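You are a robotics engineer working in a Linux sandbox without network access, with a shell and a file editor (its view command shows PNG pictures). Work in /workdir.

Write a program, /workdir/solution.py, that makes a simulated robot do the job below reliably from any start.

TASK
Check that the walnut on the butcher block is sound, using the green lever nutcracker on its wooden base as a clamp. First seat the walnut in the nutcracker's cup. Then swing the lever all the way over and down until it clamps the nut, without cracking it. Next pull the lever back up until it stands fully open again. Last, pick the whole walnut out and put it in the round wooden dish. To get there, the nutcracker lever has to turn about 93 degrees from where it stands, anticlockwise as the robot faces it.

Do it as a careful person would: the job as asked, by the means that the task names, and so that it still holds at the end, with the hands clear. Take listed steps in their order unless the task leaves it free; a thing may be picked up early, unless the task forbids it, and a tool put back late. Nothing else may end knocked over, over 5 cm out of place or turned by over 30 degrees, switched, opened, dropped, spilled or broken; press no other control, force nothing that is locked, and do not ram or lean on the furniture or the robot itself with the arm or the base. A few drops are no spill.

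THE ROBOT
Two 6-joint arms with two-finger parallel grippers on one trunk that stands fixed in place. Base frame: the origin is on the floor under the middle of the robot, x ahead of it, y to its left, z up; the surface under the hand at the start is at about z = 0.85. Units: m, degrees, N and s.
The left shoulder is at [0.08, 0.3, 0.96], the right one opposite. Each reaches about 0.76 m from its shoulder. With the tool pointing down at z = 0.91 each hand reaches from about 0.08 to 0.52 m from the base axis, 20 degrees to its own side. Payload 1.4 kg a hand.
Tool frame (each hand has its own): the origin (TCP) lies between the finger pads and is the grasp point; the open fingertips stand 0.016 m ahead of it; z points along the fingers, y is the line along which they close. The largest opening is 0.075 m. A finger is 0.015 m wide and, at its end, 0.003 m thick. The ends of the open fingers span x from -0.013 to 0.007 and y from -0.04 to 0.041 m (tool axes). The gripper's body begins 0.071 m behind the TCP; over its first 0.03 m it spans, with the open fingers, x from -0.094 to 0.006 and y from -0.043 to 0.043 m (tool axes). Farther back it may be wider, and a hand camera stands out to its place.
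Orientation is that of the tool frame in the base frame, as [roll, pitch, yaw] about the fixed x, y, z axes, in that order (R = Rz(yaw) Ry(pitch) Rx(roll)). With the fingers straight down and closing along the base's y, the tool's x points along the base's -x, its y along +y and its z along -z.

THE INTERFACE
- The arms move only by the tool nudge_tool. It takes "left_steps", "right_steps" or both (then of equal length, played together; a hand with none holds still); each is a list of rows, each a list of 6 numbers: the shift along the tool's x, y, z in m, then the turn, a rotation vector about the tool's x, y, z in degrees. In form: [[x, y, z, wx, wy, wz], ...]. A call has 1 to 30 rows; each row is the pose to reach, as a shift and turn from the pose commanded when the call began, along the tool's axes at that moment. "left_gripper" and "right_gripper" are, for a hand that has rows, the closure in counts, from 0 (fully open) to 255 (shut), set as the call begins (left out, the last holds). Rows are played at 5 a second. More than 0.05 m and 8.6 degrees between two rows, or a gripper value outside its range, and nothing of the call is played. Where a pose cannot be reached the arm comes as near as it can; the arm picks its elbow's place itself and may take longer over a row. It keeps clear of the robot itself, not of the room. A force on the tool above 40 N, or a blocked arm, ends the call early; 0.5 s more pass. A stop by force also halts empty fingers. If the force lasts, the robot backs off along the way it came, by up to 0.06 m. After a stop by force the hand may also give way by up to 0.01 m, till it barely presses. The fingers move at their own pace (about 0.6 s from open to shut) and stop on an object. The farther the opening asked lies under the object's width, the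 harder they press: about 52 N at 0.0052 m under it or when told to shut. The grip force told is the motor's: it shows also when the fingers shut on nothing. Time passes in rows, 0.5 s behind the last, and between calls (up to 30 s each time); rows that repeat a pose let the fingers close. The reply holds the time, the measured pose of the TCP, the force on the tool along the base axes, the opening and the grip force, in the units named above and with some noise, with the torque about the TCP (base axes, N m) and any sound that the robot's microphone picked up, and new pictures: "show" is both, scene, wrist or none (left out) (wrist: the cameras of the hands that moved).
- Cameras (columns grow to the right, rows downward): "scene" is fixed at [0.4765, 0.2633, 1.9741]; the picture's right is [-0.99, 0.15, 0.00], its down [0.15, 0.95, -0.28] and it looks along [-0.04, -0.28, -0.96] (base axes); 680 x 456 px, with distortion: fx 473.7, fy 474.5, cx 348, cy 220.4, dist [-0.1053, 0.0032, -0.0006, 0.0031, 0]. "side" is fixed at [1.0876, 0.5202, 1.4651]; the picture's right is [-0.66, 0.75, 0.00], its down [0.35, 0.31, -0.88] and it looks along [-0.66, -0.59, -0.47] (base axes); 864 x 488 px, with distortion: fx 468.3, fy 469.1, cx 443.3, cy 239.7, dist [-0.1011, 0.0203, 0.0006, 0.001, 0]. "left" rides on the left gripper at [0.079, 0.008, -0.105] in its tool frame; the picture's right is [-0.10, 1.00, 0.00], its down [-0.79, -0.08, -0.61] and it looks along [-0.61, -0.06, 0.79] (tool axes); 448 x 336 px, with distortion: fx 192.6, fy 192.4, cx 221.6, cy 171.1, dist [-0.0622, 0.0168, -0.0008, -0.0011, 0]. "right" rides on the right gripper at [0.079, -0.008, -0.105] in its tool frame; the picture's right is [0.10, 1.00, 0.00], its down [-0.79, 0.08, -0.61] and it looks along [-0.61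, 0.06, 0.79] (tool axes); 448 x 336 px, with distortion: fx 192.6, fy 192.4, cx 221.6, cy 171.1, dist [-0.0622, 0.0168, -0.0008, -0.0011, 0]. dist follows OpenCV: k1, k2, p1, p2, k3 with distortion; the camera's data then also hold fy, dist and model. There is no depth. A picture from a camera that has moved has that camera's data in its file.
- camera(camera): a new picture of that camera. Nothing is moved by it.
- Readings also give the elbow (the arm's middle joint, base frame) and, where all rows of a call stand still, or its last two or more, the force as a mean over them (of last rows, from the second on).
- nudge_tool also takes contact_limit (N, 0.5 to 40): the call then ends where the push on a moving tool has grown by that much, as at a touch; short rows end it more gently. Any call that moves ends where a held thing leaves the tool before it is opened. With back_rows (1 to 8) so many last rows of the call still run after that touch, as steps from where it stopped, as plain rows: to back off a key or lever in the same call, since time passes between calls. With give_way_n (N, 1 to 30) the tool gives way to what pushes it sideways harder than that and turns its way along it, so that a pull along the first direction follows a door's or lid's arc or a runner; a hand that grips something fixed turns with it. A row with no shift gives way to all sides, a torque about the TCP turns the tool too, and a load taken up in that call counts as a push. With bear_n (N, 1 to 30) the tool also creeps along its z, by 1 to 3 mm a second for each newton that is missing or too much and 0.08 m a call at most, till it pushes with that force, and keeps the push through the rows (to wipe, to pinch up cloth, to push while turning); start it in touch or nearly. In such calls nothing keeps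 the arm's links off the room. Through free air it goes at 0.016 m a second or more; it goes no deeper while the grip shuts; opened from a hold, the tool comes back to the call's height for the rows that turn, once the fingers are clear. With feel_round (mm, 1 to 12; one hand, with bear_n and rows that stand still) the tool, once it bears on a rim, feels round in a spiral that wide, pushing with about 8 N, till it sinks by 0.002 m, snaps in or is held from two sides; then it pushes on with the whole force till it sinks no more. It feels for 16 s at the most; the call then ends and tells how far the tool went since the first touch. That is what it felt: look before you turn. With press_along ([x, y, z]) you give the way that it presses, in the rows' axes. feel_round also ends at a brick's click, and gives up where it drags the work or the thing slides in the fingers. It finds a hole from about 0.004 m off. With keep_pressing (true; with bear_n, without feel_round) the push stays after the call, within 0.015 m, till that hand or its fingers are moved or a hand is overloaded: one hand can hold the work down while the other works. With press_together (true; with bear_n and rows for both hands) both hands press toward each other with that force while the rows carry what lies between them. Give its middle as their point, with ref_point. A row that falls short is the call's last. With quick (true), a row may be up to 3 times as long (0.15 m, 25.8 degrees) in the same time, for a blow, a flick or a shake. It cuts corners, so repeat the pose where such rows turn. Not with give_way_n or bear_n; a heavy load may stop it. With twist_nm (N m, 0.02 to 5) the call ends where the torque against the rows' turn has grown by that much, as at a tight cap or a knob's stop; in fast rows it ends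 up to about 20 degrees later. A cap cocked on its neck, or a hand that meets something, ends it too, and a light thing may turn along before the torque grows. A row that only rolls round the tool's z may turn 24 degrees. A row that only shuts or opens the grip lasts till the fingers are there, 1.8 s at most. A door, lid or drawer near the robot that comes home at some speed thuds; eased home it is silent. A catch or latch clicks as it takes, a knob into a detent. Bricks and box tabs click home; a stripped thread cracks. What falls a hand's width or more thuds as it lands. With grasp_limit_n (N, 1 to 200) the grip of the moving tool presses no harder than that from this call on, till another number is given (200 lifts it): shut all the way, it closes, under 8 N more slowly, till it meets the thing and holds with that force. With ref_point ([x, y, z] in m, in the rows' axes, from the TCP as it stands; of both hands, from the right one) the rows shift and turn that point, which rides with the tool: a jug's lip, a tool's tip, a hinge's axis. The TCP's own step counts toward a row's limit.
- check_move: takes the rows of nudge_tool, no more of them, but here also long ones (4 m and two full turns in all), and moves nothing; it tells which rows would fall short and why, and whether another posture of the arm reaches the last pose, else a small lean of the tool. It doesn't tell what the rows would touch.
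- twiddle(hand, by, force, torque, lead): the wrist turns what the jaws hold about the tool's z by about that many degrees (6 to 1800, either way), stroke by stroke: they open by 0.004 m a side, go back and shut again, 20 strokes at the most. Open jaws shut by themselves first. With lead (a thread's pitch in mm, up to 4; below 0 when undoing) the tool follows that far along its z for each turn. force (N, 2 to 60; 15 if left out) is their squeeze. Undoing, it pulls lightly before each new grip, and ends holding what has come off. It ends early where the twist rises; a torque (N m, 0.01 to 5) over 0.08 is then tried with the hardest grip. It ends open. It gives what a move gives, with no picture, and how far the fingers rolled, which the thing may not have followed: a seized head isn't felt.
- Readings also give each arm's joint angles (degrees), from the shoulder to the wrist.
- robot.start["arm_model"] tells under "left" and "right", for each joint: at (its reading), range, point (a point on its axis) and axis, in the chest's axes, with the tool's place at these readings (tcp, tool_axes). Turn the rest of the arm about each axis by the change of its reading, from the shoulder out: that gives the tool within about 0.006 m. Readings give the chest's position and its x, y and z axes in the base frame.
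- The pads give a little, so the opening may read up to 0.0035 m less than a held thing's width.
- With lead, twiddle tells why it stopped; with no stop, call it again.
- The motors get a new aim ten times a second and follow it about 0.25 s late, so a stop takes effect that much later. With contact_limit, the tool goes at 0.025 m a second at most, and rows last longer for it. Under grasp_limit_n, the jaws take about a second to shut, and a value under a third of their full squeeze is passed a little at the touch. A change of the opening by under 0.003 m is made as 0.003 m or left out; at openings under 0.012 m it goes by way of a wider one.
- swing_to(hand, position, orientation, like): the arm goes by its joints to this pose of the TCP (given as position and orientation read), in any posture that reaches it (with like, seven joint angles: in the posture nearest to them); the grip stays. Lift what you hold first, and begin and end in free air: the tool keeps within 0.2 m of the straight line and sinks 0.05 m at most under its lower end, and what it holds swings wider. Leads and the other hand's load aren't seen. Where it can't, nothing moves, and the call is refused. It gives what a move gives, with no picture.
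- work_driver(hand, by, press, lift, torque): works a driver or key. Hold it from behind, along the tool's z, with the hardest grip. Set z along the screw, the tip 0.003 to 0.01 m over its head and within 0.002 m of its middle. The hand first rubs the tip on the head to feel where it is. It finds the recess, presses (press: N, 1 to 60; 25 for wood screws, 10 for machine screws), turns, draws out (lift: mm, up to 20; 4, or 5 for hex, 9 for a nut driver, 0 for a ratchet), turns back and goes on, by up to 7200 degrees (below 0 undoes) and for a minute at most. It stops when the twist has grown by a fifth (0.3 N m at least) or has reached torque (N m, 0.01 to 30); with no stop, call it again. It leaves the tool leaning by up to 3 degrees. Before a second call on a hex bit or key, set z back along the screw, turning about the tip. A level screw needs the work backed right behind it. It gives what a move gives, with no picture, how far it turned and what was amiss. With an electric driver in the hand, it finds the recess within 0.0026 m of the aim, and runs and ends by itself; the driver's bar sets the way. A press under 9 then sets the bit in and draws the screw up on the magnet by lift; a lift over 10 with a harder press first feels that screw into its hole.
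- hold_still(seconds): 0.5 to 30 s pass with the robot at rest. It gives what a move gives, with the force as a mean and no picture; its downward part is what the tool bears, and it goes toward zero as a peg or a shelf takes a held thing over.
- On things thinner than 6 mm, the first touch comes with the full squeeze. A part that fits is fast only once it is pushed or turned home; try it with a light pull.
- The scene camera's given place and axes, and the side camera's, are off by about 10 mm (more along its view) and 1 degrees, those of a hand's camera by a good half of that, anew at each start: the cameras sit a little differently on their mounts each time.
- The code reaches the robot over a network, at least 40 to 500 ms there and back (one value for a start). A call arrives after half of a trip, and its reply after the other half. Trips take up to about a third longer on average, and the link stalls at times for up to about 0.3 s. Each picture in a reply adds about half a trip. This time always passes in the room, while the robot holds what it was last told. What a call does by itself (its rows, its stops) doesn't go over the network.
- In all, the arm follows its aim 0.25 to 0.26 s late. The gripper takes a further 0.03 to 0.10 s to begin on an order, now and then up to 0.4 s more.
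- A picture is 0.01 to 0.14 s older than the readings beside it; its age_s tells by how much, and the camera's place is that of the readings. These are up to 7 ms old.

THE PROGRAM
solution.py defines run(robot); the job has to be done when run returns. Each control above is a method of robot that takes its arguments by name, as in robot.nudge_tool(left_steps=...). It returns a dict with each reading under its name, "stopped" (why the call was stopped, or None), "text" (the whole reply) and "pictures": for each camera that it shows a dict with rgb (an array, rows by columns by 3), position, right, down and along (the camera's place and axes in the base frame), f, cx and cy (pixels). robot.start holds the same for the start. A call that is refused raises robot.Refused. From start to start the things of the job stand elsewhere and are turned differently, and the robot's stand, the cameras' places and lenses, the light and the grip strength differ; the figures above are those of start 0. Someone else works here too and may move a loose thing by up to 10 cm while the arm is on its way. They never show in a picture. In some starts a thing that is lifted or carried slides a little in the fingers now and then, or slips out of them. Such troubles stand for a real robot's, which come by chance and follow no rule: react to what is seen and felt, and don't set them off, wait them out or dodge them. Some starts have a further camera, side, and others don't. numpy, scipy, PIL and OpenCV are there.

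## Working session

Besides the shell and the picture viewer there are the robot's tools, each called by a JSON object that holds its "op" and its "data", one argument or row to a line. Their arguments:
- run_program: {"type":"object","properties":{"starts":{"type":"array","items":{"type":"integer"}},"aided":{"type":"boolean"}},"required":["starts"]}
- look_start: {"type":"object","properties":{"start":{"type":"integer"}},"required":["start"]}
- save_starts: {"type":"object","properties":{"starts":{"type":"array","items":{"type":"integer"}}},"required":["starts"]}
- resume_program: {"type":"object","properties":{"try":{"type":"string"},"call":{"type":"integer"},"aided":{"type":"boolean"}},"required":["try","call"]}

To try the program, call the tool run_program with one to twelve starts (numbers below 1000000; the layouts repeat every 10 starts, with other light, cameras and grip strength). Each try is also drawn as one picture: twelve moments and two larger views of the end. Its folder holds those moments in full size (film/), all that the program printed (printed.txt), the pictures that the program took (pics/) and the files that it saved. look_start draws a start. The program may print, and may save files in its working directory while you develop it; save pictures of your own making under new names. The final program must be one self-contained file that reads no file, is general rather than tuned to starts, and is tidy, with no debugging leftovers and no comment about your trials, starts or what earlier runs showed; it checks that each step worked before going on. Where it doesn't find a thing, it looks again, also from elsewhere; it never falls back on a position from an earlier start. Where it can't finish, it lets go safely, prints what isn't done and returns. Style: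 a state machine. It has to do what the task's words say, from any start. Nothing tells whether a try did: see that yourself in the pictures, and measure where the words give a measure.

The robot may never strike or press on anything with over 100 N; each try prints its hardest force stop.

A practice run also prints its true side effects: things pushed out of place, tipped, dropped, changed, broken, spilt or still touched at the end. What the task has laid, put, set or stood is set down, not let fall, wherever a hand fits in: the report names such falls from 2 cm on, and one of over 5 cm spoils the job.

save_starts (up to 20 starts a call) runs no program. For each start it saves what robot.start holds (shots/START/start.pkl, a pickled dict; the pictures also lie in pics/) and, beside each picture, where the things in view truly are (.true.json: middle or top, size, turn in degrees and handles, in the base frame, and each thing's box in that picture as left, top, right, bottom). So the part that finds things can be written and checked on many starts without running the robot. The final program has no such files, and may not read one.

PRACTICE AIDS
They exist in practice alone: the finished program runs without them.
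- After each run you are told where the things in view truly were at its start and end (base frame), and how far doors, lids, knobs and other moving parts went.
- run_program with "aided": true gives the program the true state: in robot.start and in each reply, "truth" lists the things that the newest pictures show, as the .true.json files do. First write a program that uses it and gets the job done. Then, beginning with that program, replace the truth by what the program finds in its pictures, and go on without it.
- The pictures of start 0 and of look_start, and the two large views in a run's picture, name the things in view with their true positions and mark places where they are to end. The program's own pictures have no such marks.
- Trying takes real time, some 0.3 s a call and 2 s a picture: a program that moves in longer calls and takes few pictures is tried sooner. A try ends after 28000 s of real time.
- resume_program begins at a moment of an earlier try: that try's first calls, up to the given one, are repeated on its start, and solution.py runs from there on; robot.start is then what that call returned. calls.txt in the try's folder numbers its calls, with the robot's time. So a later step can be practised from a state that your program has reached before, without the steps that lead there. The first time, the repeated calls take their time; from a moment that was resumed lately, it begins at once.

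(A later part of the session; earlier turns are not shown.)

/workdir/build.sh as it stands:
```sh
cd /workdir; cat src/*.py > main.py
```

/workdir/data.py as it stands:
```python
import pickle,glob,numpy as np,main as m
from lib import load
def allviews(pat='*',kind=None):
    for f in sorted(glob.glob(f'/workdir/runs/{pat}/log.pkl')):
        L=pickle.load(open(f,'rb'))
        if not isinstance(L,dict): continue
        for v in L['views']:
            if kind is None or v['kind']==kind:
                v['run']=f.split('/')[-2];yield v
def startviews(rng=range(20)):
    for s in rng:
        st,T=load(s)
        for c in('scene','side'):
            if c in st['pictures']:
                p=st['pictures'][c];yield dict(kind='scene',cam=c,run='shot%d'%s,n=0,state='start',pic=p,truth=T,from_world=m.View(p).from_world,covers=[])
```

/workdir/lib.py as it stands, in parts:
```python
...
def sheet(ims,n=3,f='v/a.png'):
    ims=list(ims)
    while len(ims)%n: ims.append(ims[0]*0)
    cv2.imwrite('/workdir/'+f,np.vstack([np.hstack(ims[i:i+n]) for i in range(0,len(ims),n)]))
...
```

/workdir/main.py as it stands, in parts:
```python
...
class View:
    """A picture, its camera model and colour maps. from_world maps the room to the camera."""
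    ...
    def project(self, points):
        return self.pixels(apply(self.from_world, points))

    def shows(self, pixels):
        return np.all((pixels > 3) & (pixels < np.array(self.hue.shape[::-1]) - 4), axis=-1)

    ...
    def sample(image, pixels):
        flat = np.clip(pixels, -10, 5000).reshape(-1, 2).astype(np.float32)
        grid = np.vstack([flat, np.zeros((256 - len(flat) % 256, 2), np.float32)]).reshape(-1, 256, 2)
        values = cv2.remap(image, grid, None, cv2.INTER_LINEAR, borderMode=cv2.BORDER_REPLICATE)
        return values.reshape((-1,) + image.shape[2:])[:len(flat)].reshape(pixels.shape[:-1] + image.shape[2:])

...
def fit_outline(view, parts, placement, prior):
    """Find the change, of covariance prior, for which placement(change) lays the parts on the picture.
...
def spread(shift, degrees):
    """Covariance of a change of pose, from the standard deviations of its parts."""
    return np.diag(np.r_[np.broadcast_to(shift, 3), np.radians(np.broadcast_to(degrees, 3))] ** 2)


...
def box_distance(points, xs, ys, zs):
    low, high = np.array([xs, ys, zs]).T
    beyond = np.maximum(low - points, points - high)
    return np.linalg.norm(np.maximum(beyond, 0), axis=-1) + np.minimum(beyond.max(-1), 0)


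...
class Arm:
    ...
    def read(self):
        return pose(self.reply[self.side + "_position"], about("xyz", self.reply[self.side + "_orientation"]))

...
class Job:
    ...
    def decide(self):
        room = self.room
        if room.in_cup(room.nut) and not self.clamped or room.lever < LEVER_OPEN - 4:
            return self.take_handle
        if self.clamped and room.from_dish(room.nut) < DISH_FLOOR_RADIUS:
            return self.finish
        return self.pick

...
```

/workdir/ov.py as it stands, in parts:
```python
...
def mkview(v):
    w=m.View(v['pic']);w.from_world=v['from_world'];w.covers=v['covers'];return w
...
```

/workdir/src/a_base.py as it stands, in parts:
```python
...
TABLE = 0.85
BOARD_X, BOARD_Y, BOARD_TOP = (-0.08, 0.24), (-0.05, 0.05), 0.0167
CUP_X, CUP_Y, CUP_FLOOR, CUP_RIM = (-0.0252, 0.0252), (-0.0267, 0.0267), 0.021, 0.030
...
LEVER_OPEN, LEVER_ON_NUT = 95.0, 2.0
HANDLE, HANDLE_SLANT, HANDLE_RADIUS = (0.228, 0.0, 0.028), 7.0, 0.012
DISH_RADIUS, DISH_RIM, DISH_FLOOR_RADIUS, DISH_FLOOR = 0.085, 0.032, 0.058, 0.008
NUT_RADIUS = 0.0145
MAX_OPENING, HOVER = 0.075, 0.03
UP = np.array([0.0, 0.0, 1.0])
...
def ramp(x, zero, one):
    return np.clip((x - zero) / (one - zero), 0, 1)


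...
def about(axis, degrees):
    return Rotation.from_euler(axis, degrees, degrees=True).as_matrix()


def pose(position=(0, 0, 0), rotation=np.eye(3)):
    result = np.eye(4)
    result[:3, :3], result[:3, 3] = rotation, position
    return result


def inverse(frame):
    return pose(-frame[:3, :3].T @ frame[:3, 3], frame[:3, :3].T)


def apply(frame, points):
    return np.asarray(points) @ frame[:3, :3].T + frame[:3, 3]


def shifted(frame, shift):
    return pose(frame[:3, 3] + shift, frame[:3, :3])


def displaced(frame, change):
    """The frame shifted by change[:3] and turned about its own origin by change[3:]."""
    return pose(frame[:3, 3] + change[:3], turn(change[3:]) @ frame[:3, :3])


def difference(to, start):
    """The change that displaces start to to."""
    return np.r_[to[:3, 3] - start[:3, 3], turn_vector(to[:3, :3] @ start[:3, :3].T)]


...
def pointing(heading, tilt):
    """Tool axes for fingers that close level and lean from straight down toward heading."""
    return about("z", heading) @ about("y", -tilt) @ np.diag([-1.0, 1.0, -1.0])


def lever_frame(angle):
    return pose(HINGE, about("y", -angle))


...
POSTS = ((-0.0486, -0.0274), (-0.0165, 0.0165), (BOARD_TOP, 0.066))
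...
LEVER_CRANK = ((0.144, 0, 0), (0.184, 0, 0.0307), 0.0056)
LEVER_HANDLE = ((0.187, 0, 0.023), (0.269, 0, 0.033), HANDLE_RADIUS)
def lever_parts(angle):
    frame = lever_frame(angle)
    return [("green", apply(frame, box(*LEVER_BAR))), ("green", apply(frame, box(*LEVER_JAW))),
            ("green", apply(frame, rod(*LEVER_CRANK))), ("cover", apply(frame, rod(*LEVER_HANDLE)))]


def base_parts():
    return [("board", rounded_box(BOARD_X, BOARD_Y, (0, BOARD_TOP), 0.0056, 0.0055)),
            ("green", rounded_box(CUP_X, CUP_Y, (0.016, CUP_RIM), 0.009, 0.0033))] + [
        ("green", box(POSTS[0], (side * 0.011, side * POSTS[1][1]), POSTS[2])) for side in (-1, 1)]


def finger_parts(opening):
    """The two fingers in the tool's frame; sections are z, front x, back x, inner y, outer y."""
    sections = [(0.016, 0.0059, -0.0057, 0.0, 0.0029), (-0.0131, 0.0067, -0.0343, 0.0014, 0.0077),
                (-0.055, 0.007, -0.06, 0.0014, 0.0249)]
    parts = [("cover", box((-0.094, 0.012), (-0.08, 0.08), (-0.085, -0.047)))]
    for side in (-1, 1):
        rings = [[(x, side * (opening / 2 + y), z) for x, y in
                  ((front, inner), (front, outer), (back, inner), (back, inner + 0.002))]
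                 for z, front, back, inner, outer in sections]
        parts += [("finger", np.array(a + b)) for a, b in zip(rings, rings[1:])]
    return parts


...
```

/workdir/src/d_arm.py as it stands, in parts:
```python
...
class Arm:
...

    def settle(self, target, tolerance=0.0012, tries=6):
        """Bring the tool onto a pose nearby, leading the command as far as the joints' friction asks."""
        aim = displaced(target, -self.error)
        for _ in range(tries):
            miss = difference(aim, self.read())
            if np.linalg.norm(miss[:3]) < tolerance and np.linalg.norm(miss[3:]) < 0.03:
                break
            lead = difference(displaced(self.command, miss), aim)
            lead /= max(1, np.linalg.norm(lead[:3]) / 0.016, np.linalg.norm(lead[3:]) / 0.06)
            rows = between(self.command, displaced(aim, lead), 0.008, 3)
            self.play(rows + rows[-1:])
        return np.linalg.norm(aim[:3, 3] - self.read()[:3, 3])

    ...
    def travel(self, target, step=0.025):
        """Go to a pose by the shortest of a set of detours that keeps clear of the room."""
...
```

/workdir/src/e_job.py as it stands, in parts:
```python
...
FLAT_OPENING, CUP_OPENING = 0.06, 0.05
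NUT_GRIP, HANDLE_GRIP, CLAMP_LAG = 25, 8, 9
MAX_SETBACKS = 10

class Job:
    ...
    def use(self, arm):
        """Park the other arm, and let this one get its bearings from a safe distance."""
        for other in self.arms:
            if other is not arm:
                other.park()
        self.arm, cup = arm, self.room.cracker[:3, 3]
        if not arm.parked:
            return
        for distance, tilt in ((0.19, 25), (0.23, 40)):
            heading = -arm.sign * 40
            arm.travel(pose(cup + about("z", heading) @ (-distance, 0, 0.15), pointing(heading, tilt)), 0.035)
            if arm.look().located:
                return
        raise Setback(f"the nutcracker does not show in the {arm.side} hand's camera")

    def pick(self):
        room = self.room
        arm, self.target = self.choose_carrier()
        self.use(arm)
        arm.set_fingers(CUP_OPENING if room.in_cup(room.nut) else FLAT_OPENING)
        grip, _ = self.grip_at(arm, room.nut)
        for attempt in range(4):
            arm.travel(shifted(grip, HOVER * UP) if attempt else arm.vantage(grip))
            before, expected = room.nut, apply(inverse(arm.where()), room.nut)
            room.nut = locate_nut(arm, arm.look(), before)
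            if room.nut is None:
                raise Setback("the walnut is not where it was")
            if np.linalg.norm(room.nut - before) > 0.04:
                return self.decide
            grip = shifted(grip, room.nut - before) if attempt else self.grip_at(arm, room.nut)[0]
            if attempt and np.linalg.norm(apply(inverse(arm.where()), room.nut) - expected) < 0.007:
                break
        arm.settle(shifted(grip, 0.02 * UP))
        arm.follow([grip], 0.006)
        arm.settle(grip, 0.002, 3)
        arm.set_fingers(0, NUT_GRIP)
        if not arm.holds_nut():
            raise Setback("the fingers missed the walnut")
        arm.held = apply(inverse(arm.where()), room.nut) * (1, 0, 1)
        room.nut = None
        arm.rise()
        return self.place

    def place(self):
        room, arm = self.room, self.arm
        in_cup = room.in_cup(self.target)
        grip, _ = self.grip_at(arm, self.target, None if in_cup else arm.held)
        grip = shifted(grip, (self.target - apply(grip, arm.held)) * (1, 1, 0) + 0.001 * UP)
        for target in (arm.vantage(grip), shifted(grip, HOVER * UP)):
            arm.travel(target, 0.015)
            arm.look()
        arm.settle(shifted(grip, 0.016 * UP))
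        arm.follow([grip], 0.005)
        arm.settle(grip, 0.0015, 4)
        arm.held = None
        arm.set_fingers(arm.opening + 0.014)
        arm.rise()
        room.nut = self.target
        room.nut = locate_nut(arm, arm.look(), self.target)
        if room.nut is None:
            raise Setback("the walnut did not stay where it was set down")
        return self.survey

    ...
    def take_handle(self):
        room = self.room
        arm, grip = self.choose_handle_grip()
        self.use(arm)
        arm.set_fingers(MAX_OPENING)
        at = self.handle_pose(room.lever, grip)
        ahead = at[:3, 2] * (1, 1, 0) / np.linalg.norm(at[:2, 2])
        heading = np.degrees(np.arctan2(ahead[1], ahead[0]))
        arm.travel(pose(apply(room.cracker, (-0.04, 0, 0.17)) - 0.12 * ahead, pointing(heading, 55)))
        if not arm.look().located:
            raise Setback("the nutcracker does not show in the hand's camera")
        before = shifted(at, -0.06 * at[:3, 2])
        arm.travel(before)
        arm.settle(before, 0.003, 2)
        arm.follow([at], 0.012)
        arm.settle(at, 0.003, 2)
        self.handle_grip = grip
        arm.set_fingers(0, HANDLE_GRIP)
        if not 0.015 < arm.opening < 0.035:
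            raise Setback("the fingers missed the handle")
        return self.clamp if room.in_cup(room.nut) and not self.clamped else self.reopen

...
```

View /workdir/v/a.png

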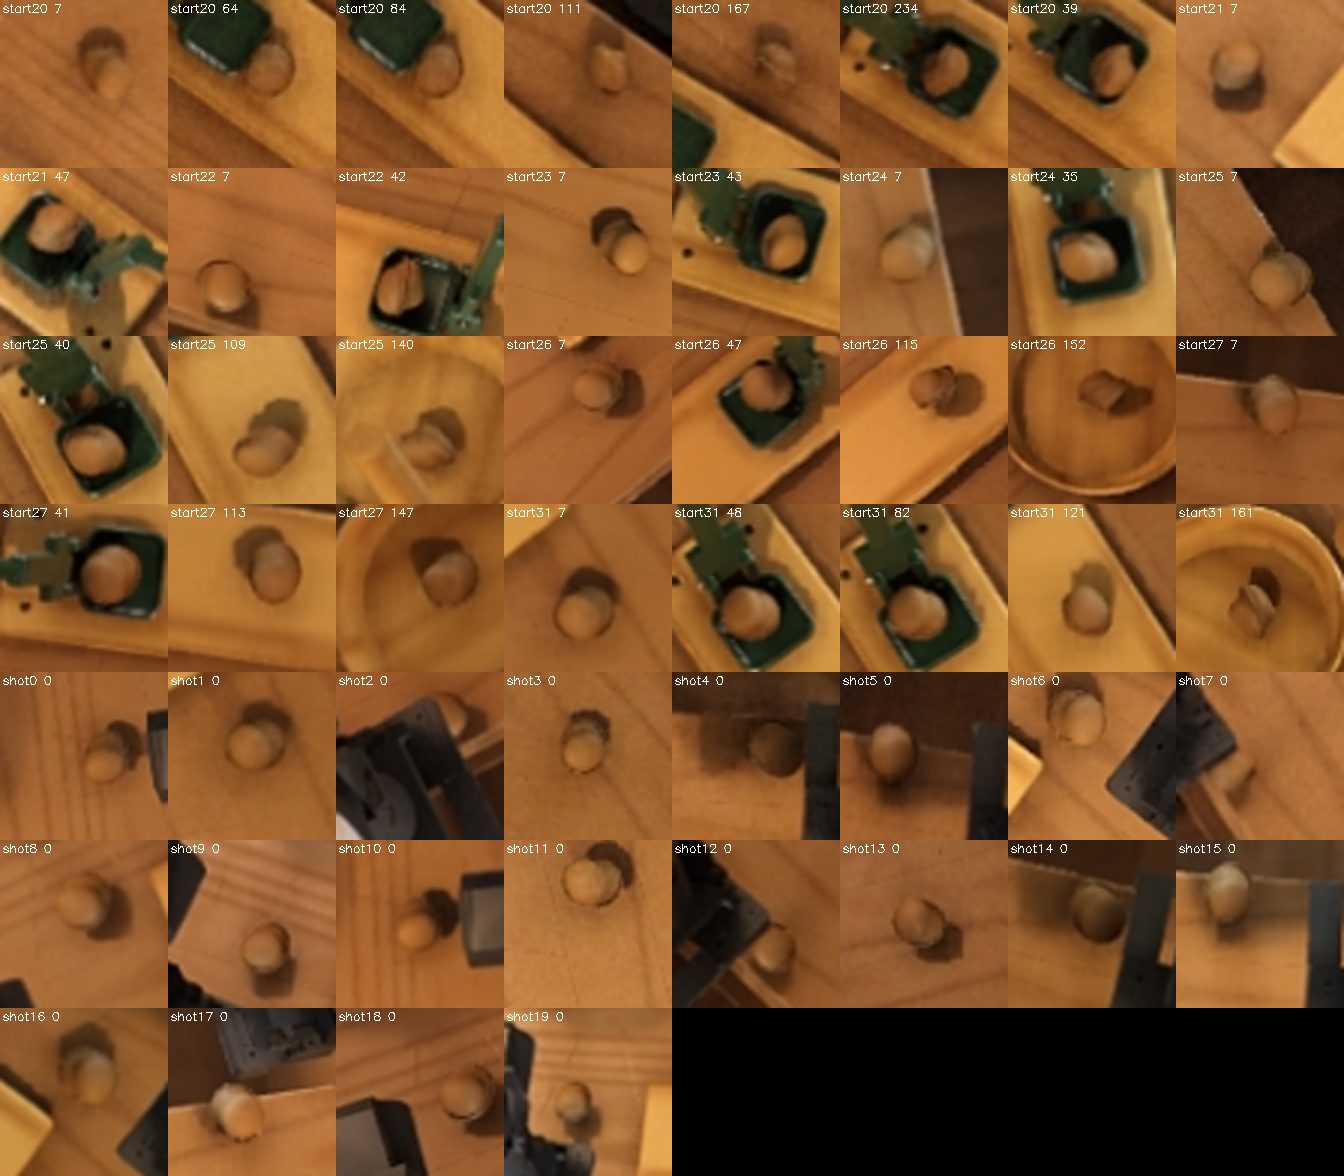

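```bash
cd /workdir && python3 - <<'E'
s=open('src/a_base.py').read()
s=s.replace("0.085, 0.032, 0.058, 0.008","0.085, 0.032, 0.058, 0.0045")
s=s.replace('''def finger_parts(''','''def dish_parts():
    angles = np.arange(36) * np.pi / 18
    rings = [np.c_[radius * np.cos(angles), radius * np.sin(angles), np.full(36, z)]
             for radius, z in ((DISH_RADIUS, DISH_RIM - 0.002), (DISH_FLOOR_RADIUS, 0))]
    return [("board", np.vstack(rings))]


def finger_parts(''')
open('src/a_base.py','w').write(s)
E
cat > src/c_find.py <<'E'


# ---------------------------------------------------------------- finding things

CELL = 0.004
PLAN = np.stack(np.meshgrid(np.arange(0.25, 0.9, CELL), np.arange(-0.7, 0.7, CELL), indexing="ij"), -1)
PATCH = np.stack(np.meshgrid(*[np.arange(-65, 66) * CELL] * 2, indexing="ij"), -1)


def plan_maps(view, height):
    """Where the picture, laid on the plane at this height over the table, shows pale wood and green."""
    pixels = view.project(np.dstack([PLAN, np.full(PLAN.shape[:2], TABLE + height)]))
    hue, wood, green = (view.sample(image, pixels) * view.shows(pixels) for image in (view.hue, view.wood, view.green))
    top = (wood > 0.9).astype(np.float32)
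    around = cv2.blur(hue * top, (81, 81)) / (cv2.blur(top, (81, 81)) + 1e-3)
    return (ramp(hue - around, 0, 2.5) * wood).astype(np.float32), green.astype(np.float32)


def mean_under(image, mask):
    return cv2.filter2D(image, -1, mask.astype(np.float32) / mask.sum(), borderType=cv2.BORDER_CONSTANT)


def peak(score):
    return score.max(), PLAN.reshape(-1, 2)[score.argmax()]


def find_cracker(view):
    """The nutcracker's frame and its lever's angle, or None. The view's pose is corrected to agree."""
    pale, green = plan_maps(view, BOARD_TOP)
    found = []
    for yaw in range(0, 360, 5):
        points = np.dstack([PATCH @ about("z", yaw)[:2, :2], np.zeros(PATCH.shape[:2])])
        board = box_distance(points, BOARD_X, BOARD_Y, (-1, 1))
        metal = box_distance(points, (POSTS[0][0], CUP_X[1]), CUP_Y, (-1, 1))
        score = (mean_under(pale, (board < 0) & (metal > 0.005)) - mean_under(pale, (board > 0.004) & (board < 0.02))
                 + 0.5 * mean_under(green, metal < 0))
        found.append((*peak(score), yaw))
    _, place, yaw = max(found, key=lambda entry: entry[0])
    frame, parts = pose(np.r_[place, TABLE], about("z", yaw)), base_parts()
    for _ in range(2):
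        change, _, count, share = fit_outline(view, parts, lambda c: view.from_world @ displaced(frame, c),
                                              spread((0.006, 0.006, 0.015), (0.8, 0.8, 2.5)))
        lever = find_lever(view, view.from_world @ displaced(frame, change))
        parts = base_parts() + lever_parts(lever)
    view.fit = count, share
    if count < 60 or share < 0.45:
        return None
    level = displaced(frame, change * (1, 1, 0, 0, 0, 1))
    view.from_world = view.from_world @ displaced(frame, change) @ inverse(level)
    return level, lever


def find_lever(view, to_camera):
    """The angle at which the lever's green bar covers the most green, with none beside it."""
    angles = np.arange(-9, LEVER_OPEN + 0.5, 2)
    bar = [np.linspace((0.06, 0, 0), LEVER_CRANK[0], 20), np.linspace(*LEVER_CRANK[:2], 10)]
    handle = np.linspace(*LEVER_HANDLE[:2], 16)[2:-2]
    scores = []
    for angle in angles:
        on_bar, on_handle = (view.pixels(apply(to_camera @ lever_frame(angle), points))
                             for points in (np.vstack(bar), handle))
        scores.append(view.sample(view.green, on_bar).mean() - view.sample(view.green, on_handle).mean())
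    scores = np.array(scores)
    return angles[scores > scores.max() - 0.08].max()


def fit_dish(view, centre, doubt):
    """The dish's middle near this guess, and the share of its outline that fits."""
    change, _, count, share = fit_outline(view, dish_parts(), lambda c: view.from_world @ pose(centre + c),
                                          np.diag([doubt, doubt, 0.004]) ** 2)
    return centre + change * (1, 1, 0), share * (count > 20)


def find_dish(view, cracker):
    """The middle of the round wooden dish's foot, or None."""
    pale, _ = plan_maps(view, 0.7 * DISH_RIM)
    points = np.dstack([PLAN, np.full(PLAN.shape[:2], TABLE)])
    from_board = box_distance(apply(inverse(cracker), points), BOARD_X, BOARD_Y, (-1, 1))
    pale[from_board < 0.006] = 0
    radius = np.linalg.norm(PATCH, axis=-1) / DISH_RADIUS
    score = mean_under(pale, (radius > 0.5) & (radius < 0.97)) - mean_under(pale, (radius > 1.08) & (radius < 1.3))
    match, place = peak(score * (from_board > 0.05))
    centre, share = fit_dish(view, np.r_[place, TABLE], 0.006)
    view.fit = match, share
    return centre if match > 0.3 and share > 0.3 else None
E
sh build.sh; cat > t11.py <<'E'
from data import *
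import time,sys
np.set_printoptions(precision=1,suppress=True,linewidth=200)
seen=set();E=[]
for v in list(allviews('*','scene'))+list(startviews()):
    T=v['truth'];key=(v['run'].split('_')[-1],v['cam'],T['nutcracker lever']['now'],tuple(T['nutcracker cup']['top']))
    if key in seen or v['cam']!=sys.argv[1]: continue
    seen.add(key)
    w=m.View(v['pic']);t=time.time();r=m.find_cracker(w);f=w.fit
    if r is None: print(v['run'],v['n'],'NONE',f);continue
    C=m.pose(T['nutcracker cup']['top'][:2]+[.85],m.about('z',T['nutcracker cup']['yaw']));d=m.difference(r[0],C)
    dish=m.find_dish(w,r[0]);de=None if dish is None else (m.apply(C@m.inverse(r[0]),dish)-T['nut dish']['centre'])[:2]*1000
    E.append(d[:2]*1000)
    print(v['run'],v['n'],'err',d[:2]*1000,'%.1f'%np.degrees(d[5]),f[0],'%.2f'%f[1],'lever',r[1],T['nutcracker lever']['now'],'dish',de,'%.2f %.2f'%w.fit,'%.1fs'%(time.time()-t))
print(np.std(E,0))
E
python3 t11.py scene
```

```text
004_start20 7 err [-15.6   5.8] 0.4 155 0.89 lever 65.0 95.0 dish [-2.3  0.7] 0.82 0.84 1.3s
004_start20 64 err [-15.9   5.9] 0.8 147 0.85 lever 59.0 83.6 dish [-3.5 -0.4] 0.82 0.75 1.2s
004_start20 84 err [-15.7   6. ] 0.2 175 0.86 lever 91.0 95.0 dish [-0.8  0.1] 0.77 0.74 1.3s
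004_start20 167 err [-15.1   6.9] 0.4 179 0.88 lever 91.0 95.0 dish [-2.2 -0.2] 0.70 0.71 1.2s
004_start20 234 err [-14.9   6.1] 1.1 176 0.86 lever 95.0 95.0 dish [-4.2 -0.3] 0.72 0.75 1.2s
006_start21 7 err [ 1.8 24. ] 0.4 174 0.81 lever 95.0 95.0 dish [-3.9  2.3] 0.81 0.97 1.3s
006_start22 7 err [-33.    2.7] -0.3 187 0.83 lever 95.0 95.0 dish [-1.9  0.9] 0.81 0.95 1.2s
006_start23 7 err [-9.  18.7] -0.1 169 0.77 lever 87.0 95.0 dish [-1.8  1. ] 0.81 0.98 1.3s
006_start24 7 err [ 5.4 -0. ] -0.3 160 0.77 lever 57.0 95.0 dish [-3.5  0.6] 0.89 0.92 1.2s
007_start25 7 err [ 3.1 21.8] 0.3 162 0.81 lever 75.0 95.0 dish [-1.1  2.6] 0.86 0.94 1.3s
007_start26 7 err [ 13.4 -21.3] -0.1 172 0.90 lever 95.0 95.0 dish [-0.6 -1.9] 0.75 0.70 1.2s
007_start26 115 err [ 13.7 -21.4] -0.6 177 0.92 lever 95.0 95.0 dish [ 0.5 -1.1] 0.75 0.78 1.2s
007_start27 7 err [-10.8  14.1] 0.6 194 0.92 lever 91.0 95.0 dish [-1.   3.2] 0.85 1.00 1.2s
007_start27 73 err [-10.4  13.9] 0.8 190 0.82 lever 95.0 95.0 dish [-2.3  3.5] 0.85 0.99 1.1s
007_start31 7 err [13.4 13.6] 0.5 167 0.83 lever 51.0 95.0 dish [-2.   1.6] 0.68 0.99 1.2s
007_start31 82 err [13.4 12.3] 0.5 204 0.88 lever 95.0 95.0 dish [-2.1  2.1] 0.69 0.99 1.1s
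shot0 0 err [-12.1   4.6] 1.0 165 0.87 lever 91.0 95.0 dish [-2.2  0.6] 0.66 0.61 1.2s
shot1 0 err [-3.2 -0.6] 0.6 204 0.90 lever 91.0 95.0 dish [-2.3  2.5] 0.65 0.76 1.2s
shot2 0 err [ 13.  -21.6] -0.6 183 0.82 lever 95.0 95.0 dish [ 1.7 -0.2] 0.69 0.56 1.1s
shot3 0 err [-2.1 -2.6] 0.4 172 0.92 lever 95.0 95.0 dish [-2.2  3.9] 0.60 0.85 1.3s
shot4 0 err [-4.4 14.5] 0.5 167 0.83 lever 65.0 95.0 dish [-2.1  2.5] 0.80 0.99 1.1s
shot5 0 err [-10.3 -17.5] -0.5 201 0.86 lever 87.0 95.0 dish [1.1 1.8] 0.51 0.60 1.3s
shot6 0 err [-17.9 -21.2] -0.5 174 0.87 lever 59.0 95.0 dish [-1.4  3.2] 0.75 0.80 1.3s
shot7 0 err [-23.2   4.2] 0.5 165 0.87 lever 95.0 95.0 dish [-0.1  4.4] 0.57 0.62 1.2s
shot8 0 err [15.5 -6.3] 0.5 194 0.92 lever 93.0 95.0 dish [ 1.1 -0. ] 0.78 0.57 1.3s
shot9 0 err [-10.9  -9. ] -0.4 194 0.90 lever 95.0 95.0 dish [1.3 3.3] 0.57 0.67 1.2s
shot10 0 err [ 6.2 -0.7] 1.0 127 0.80 lever 71.0 95.0 dish [ 1.8 -3.1] 0.60 0.48 1.2s
shot11 0 err [ -9.9 -19.8] 0.0 190 0.93 lever 89.0 95.0 dish [-2.4  2.4] 0.81 0.77 1.2s
shot12 0 err [ -3.3 -15.1] 0.1 163 0.80 lever 95.0 95.0 dish [0.8 1.6] 0.65 0.73 1.1s
shot13 0 err [-0.1  3.6] -0.5 182 0.88 lever 95.0 95.0 dish [227.1 583. ] 0.52 0.45 1.2s
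shot14 0 err [ 1.8 -1.4] 1.1 210 0.89 lever 93.0 95.0 dish [-1.2  0.9] 0.80 0.94 1.2s
shot15 0 err [-15.1 -18.6] 1.0 170 0.88 lever 63.0 95.0 dish [0.3 2. ] 0.46 0.57 1.2s
shot16 0 err [-10.5  -4.3] 0.1 195 0.85 lever 91.0 95.0 dish [-2.1  1. ] 0.63 0.71 1.2s
shot17 0 err [ 16.1 -12.9] 0.4 171 0.85 lever 89.0 95.0 dish [ 0.6 -1. ] 0.75 0.80 1.2s
shot18 0 err [-12.4 -28.3] -0.1 205 0.93 lever 95.0 95.0 dish [ 3.2 -2.4] 0.64 0.50 1.3s
shot19 0 err [-16.4  13. ] -0.8 154 0.89 lever 95.0 95.0 dish [1.3 5.8] 0.56 0.53 1.0s
[12.2 13.9]
```

```bash
cd /workdir && python3 ov.py 007_start26 10 13 15 28 30 45 50 53 82 85 87 100 103 113 118 121 123 136 138 150
```

```text
(no output)
```

View /workdir/v/a.png

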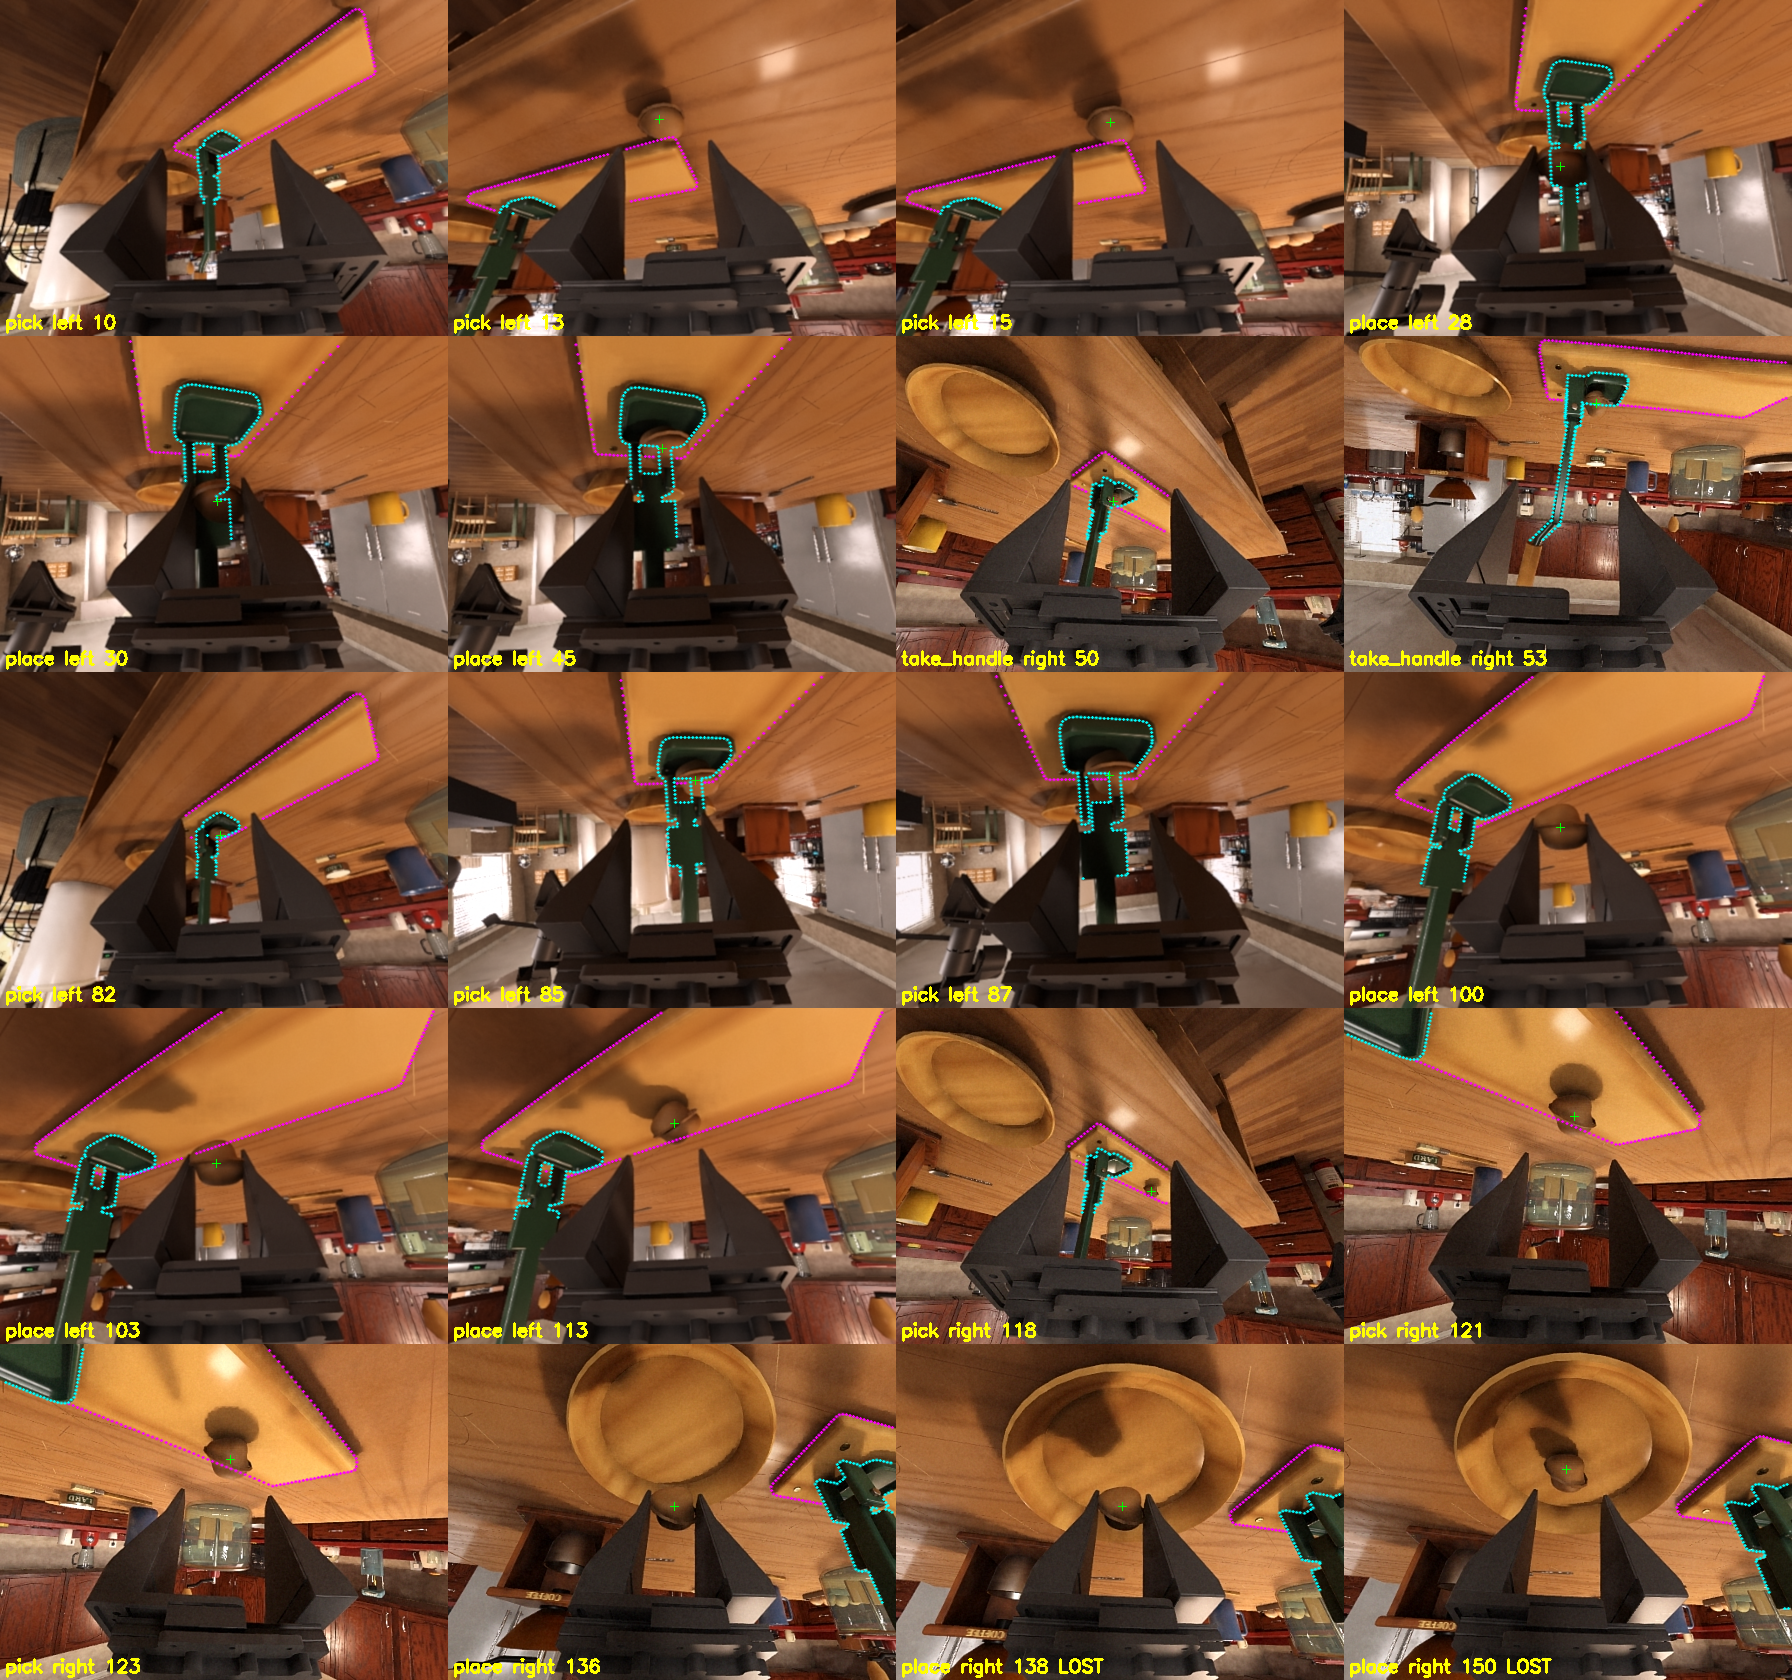

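```bash
cd /workdir && cat > t12.py <<'E'
from data import *
from ov import mkview
from lib import sheet
import cv2
np.set_printoptions(precision=2,suppress=True,linewidth=200)
ims=[]
for v in allviews('00[67]*','look'):
    if v['held'] is not None or v['state']=='take_handle': continue
    w=mkview(v);c=np.array(v['truth']['walnut']['centre']);X=m.apply(w.from_world,c)
    if not 0<X[2]<.22: continue
    u=w.project(c);r=192*.0155/X[2];S=int(r*4.4)
    if not w.shows(u): continue
    cr=lambda a:cv2.resize(cv2.getRectSubPix(np.ascontiguousarray(a),(S,S),tuple(map(float,u))),(132,132),interpolation=cv2.INTER_CUBIC)
    im=cr(v['pic']['rgb'][...,::-1]);cv2.putText(im,'%s %d'%(v['run'][-2:],v['n']),(2,12),0,.4,(255,255,255),1)
    L=cv2.GaussianBlur(w.log,(0,0),1)
    a=cr(L[...,0]-L[...,1]);b=cr(L[...,1]-L[...,2])
    ims+=[im,np.clip(np.dstack([128-(b-.6)*300,128+0*a,128+(a-.42)*500]),0,255).astype(np.uint8)]
print(len(ims));sheet(ims[:120],12)
E
python3 t12.py
```

```text
96
```

View /workdir/v/a.png

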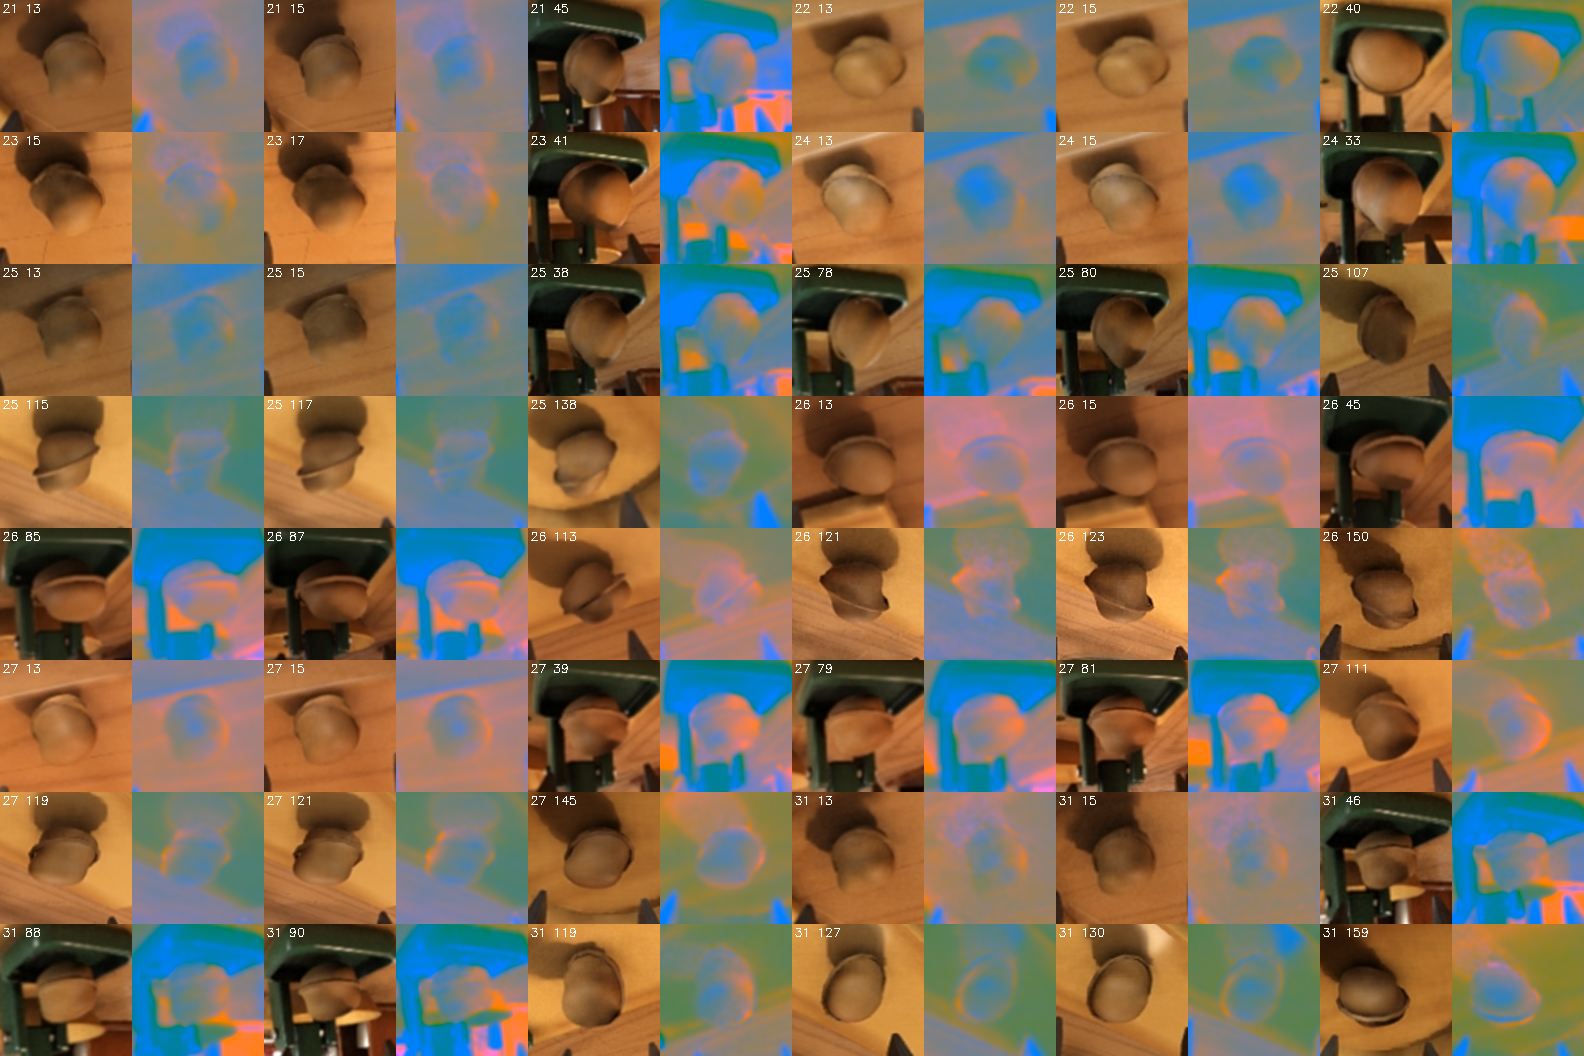

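```bash
cd /workdir && cat > t13.py <<'E'
from data import *
import sys
np.set_printoptions(precision=1,suppress=True,linewidth=200)
for v in allviews(sys.argv[1],'look'):
    if v['held'] is None or not v['located']: continue
    W=m.displaced(v['read'],v['error']);c=np.array(v['truth']['walnut']['centre'])
    h=m.apply(m.inverse(W),c)
    print(v['run'],v['n'],v['cam'],'believed',v['held']*1000,'true',h*1000,'diff',(h-v['held'])*1000,'op',v['opening'],'sd',np.sqrt(np.diag(v['doubt']))[:3]*1000,'tilt %.0f'%np.degrees(np.arccos(-W[2,2])))
E
python3 t13.py '00[567]*'
```

```text
005_start20 27 left believed [-1.9 -0.   7. ] true [-7.  -1.7  8. ] diff [-5.1 -1.7  1. ] op 0.0338 sd [1.5 2.1 1.6] tilt 45
005_start20 29 left believed [-1.9 -0.   7. ] true [-4.9 -0.6  5.5] diff [-3.  -0.6 -1.5] op 0.0338 sd [0.9 1.1 0.9] tilt 45
006_start21 28 left believed [-2.5  0.   6.2] true [-4.9  0.6  7.5] diff [-2.4  0.6  1.3] op 0.0284 sd [1.3 1.7 1.2] tilt 55
006_start21 30 left believed [-2.5  0.   6.2] true [-4.5  0.7  7.4] diff [-2.   0.7  1.3] op 0.0284 sd [0.8 1.4 0.8] tilt 55
006_start22 26 left believed [-1.8 -0.   7.3] true [-10.1  -1.9  12.7] diff [-8.3 -1.9  5.4] op 0.0353 sd [1.3 2.2 1.4] tilt 44
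006_start22 28 left believed [-1.8 -0.   7.3] true [-7.  -0.4 12.8] diff [-5.2 -0.4  5.5] op 0.0353 sd [0.9 1.3 0.9] tilt 45
006_start23 27 left believed [-2.  -0.   7.2] true [-6.5 -2.2  9.9] diff [-4.6 -2.2  2.7] op 0.0333 sd [1.4 1.7 1.2] tilt 50
006_start23 29 left believed [-2.  -0.   7.2] true [-5.7 -1.   9.5] diff [-3.7 -1.   2.2] op 0.0333 sd [0.9 1.2 0.9] tilt 48
006_start24 23 left believed [-2.4 -0.   7.9] true [-6.7 -0.2  7.9] diff [-4.3 -0.2  0. ] op 0.0307 sd [1.2 2.5 0.9] tilt 45
006_start24 25 left believed [-2.4 -0.   7.9] true [-6.9 -0.6 10.9] diff [-4.5 -0.6  3. ] op 0.0307 sd [0.9 1.2 0.8] tilt 45
007_start25 23 left believed [-2.3 -0.   8. ] true [-4.1 -2.2  9.9] diff [-1.8 -2.2  1.9] op 0.0283 sd [1.1 2.1 1. ] tilt 49
007_start25 25 left believed [-2.3 -0.   8. ] true [-2.3 -1.1 10.2] diff [-0.  -1.1  2.1] op 0.0283 sd [0.8 1.3 0.8] tilt 48
007_start25 95 left believed [ 2.5 -0.   9.8] true [-0.1 -1.2  7. ] diff [-2.7 -1.2 -2.8] op 0.0305 sd [0.9 1.6 0.9] tilt 31
007_start25 98 left believed [ 2.5 -0.   9.8] true [-0.6 -0.6  6.8] diff [-3.1 -0.6 -3.1] op 0.0305 sd [0.8 1.1 0.8] tilt 32
007_start26 28 left believed [-2.6  0.   7.4] true [-10.2  -1.8  12.2] diff [-7.6 -1.8  4.7] op 0.0337 sd [1.2 1.7 1.4] tilt 47
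007_start26 30 left believed [-2.6  0.   7.4] true [-7.4 -0.1  9.8] diff [-4.8 -0.1  2.3] op 0.0337 sd [0.8 1.1 0.9] tilt 45
007_start26 100 left believed [ 1.1  0.  10.7] true [ 3.5 -0.1  5.7] diff [ 2.4 -0.1 -5. ] op 0.0333 sd [0.9 1.5 0.8] tilt 31
007_start26 103 left believed [ 1.1  0.  10.7] true [3.8 0.  5.7] diff [ 2.7  0.  -5. ] op 0.0333 sd [0.8 1.1 0.7] tilt 32
007_start26 136 right believed [-2.8 -0.   7.6] true [ 0.1 -0.1  6.7] diff [ 2.8 -0.1 -1. ] op 0.0333 sd [3.6 1.9 2.5] tilt 20
007_start27 23 left believed [-1.6 -0.   7.8] true [-4.7  0.5  6.3] diff [-3.1  0.5 -1.5] op 0.0297 sd [1.5 3.2 1.3] tilt 48
007_start27 96 left believed [ 0.8 -0.   9.9] true [ 2.6 -0.8  7.5] diff [ 1.9 -0.8 -2.3] op 0.0301 sd [0.8 1.7 0.9] tilt 28
007_start27 99 left believed [ 0.8 -0.   9.9] true [ 2.7 -0.3  7.9] diff [ 2.  -0.3 -2. ] op 0.0301 sd [0.7 1.2 0.8] tilt 28
007_start27 131 right believed [-4.   0.   7.5] true [-2.9 -2.7  4.1] diff [ 1.1 -2.7 -3.4] op 0.0314 sd [3.2 2.  2.7] tilt 20
007_start27 133 right believed [-4.   0.   7.5] true [-2.1 -1.9  5.4] diff [ 1.8 -1.9 -2.1] op 0.0314 sd [2.6 1.6 1.9] tilt 20
007_start31 28 left believed [-1.   0.   9.1] true [-2.1  1.   6.9] diff [-1.   1.  -2.2] op 0.0285 sd [1.4 2.  1.4] tilt 55
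007_start31 30 left believed [-1.   0.   9.1] true [-2.3  0.8  7.5] diff [-1.2  0.8 -1.6] op 0.0285 sd [1.  1.3 0.9] tilt 56
007_start31 100 left believed [ 1.1 -0.  11.9] true [-0.3  0.2 14.5] diff [-1.4  0.2  2.6] op 0.0288 sd [1.1 1.7 0.9] tilt 40
007_start31 103 left believed [ 1.1 -0.  11.9] true [-0.9  0.1 15. ] diff [-2.   0.1  3.2] op 0.0288 sd [1.  1.3 0.8] tilt 40
007_start31 144 right believed [-2.   0.   8.4] true [-0.9  2.1 11.1] diff [1.1 2.1 2.6] op 0.0327 sd [ 8.3 10.3 11.4] tilt 28
```

```bash
cd /workdir && python3 - <<'E'
s=open('src/d_arm.py').read()
s=s.replace('''    def settle(self, target, tolerance=0.0012, tries=6):''','''    def settle(self, target, tolerance, tries=4):''')
s=s.replace('''            if np.linalg.norm(miss[:3]) < tolerance and np.linalg.norm(miss[3:]) < 0.03:
                break
''','''            if (np.abs(miss[:3]) < tolerance).all() and np.linalg.norm(miss[3:]) < 0.03:
                break
            miss[:3] *= np.abs(miss[:3]) > 0.5 * np.asarray(tolerance)
''')
open('src/d_arm.py','w').write(s)
s=open('src/e_job.py').read()
s=s.replace("arm.settle(shifted(grip, 0.02 * UP))","arm.settle(shifted(grip, 0.022 * UP), (0.002, 0.002, 0.008))").replace("arm.settle(shifted(grip, 0.016 * UP))","arm.settle(shifted(grip, 0.018 * UP), (0.002, 0.002, 0.008))")
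s=s.replace("arm.settle(grip, 0.002, 3)","arm.settle(grip, 0.0018, 3)").replace("arm.settle(grip, 0.0015, 4)","arm.settle(grip, 0.0018, 3)")
s=s.replace('''        for distance, tilt in ((0.19, 25), (0.23, 40)):
            heading = -arm.sign * 40
            arm.travel(pose(cup + about("z", heading) @ (-distance, 0, 0.15), pointing(heading, tilt)), 0.035)
''','''        for aside, distance, tilt in ((10, 0.14, 52), (30, 0.18, 40)):
            heading = -arm.sign * aside - 15 * (arm.sign > 0)
            arm.travel(pose(cup + about("z", heading) @ (-distance, 0, 0.16), pointing(heading, tilt)), 0.035)
''')
a=s.index("        ahead = at[:3, 2]");b=s.index("        before = shifted(at")
s=s[:a]+s[b:]
s=s.replace("25, 8, 9\n","25, 8, 11\n")
open('src/e_job.py','w').write(s)
s=open('src/c_find.py').read()
s=s.replace('''def find_cracker(view):
    """The nutcracker's frame and its lever's angle, or None. The view's pose is corrected to agree."""''','''def find_cracker(view, lever):
    """The nutcracker's frame, or None. The view's pose is corrected to agree with it."""''')
a=s.index("    frame, parts = pose(");b=s.index("    view.fit = count, share")
s=s[:a]+'''    frame = pose(np.r_[place, TABLE], about("z", yaw))
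    change, _, count, share = fit_outline(view, base_parts() + lever_parts(lever),
                                          lambda c: view.from_world @ displaced(frame, c),
                                          spread((0.006, 0.006, 0.015), (0.8, 0.8, 2.5)))
'''+s[b:]
s=s.replace("    return level, lever\n","    return level\n")
a=s.index("def find_lever");b=s.index("def fit_dish")
s=s[:a]+s[b:]
s=s.replace("score * (from_board > 0.05)","score * (from_board > 0.05) * in_reach(points)")
s=s.replace('''def plan_maps''','''def in_reach(points):
    return np.hypot(points[..., 0] - SHOULDER[0], np.abs(points[..., 1]) - SHOULDER[1]) < REACH


def plan_maps''')
open('src/c_find.py','w').write(s)
s=open('src/a_base.py').read()
s=s.replace("MAX_OPENING, HOVER","SHOULDER, REACH = (0.08, 0.3), 0.66\nMAX_OPENING, HOVER")
open('src/a_base.py','w').write(s)
E
sh build.sh
```

```text
(no output)
```

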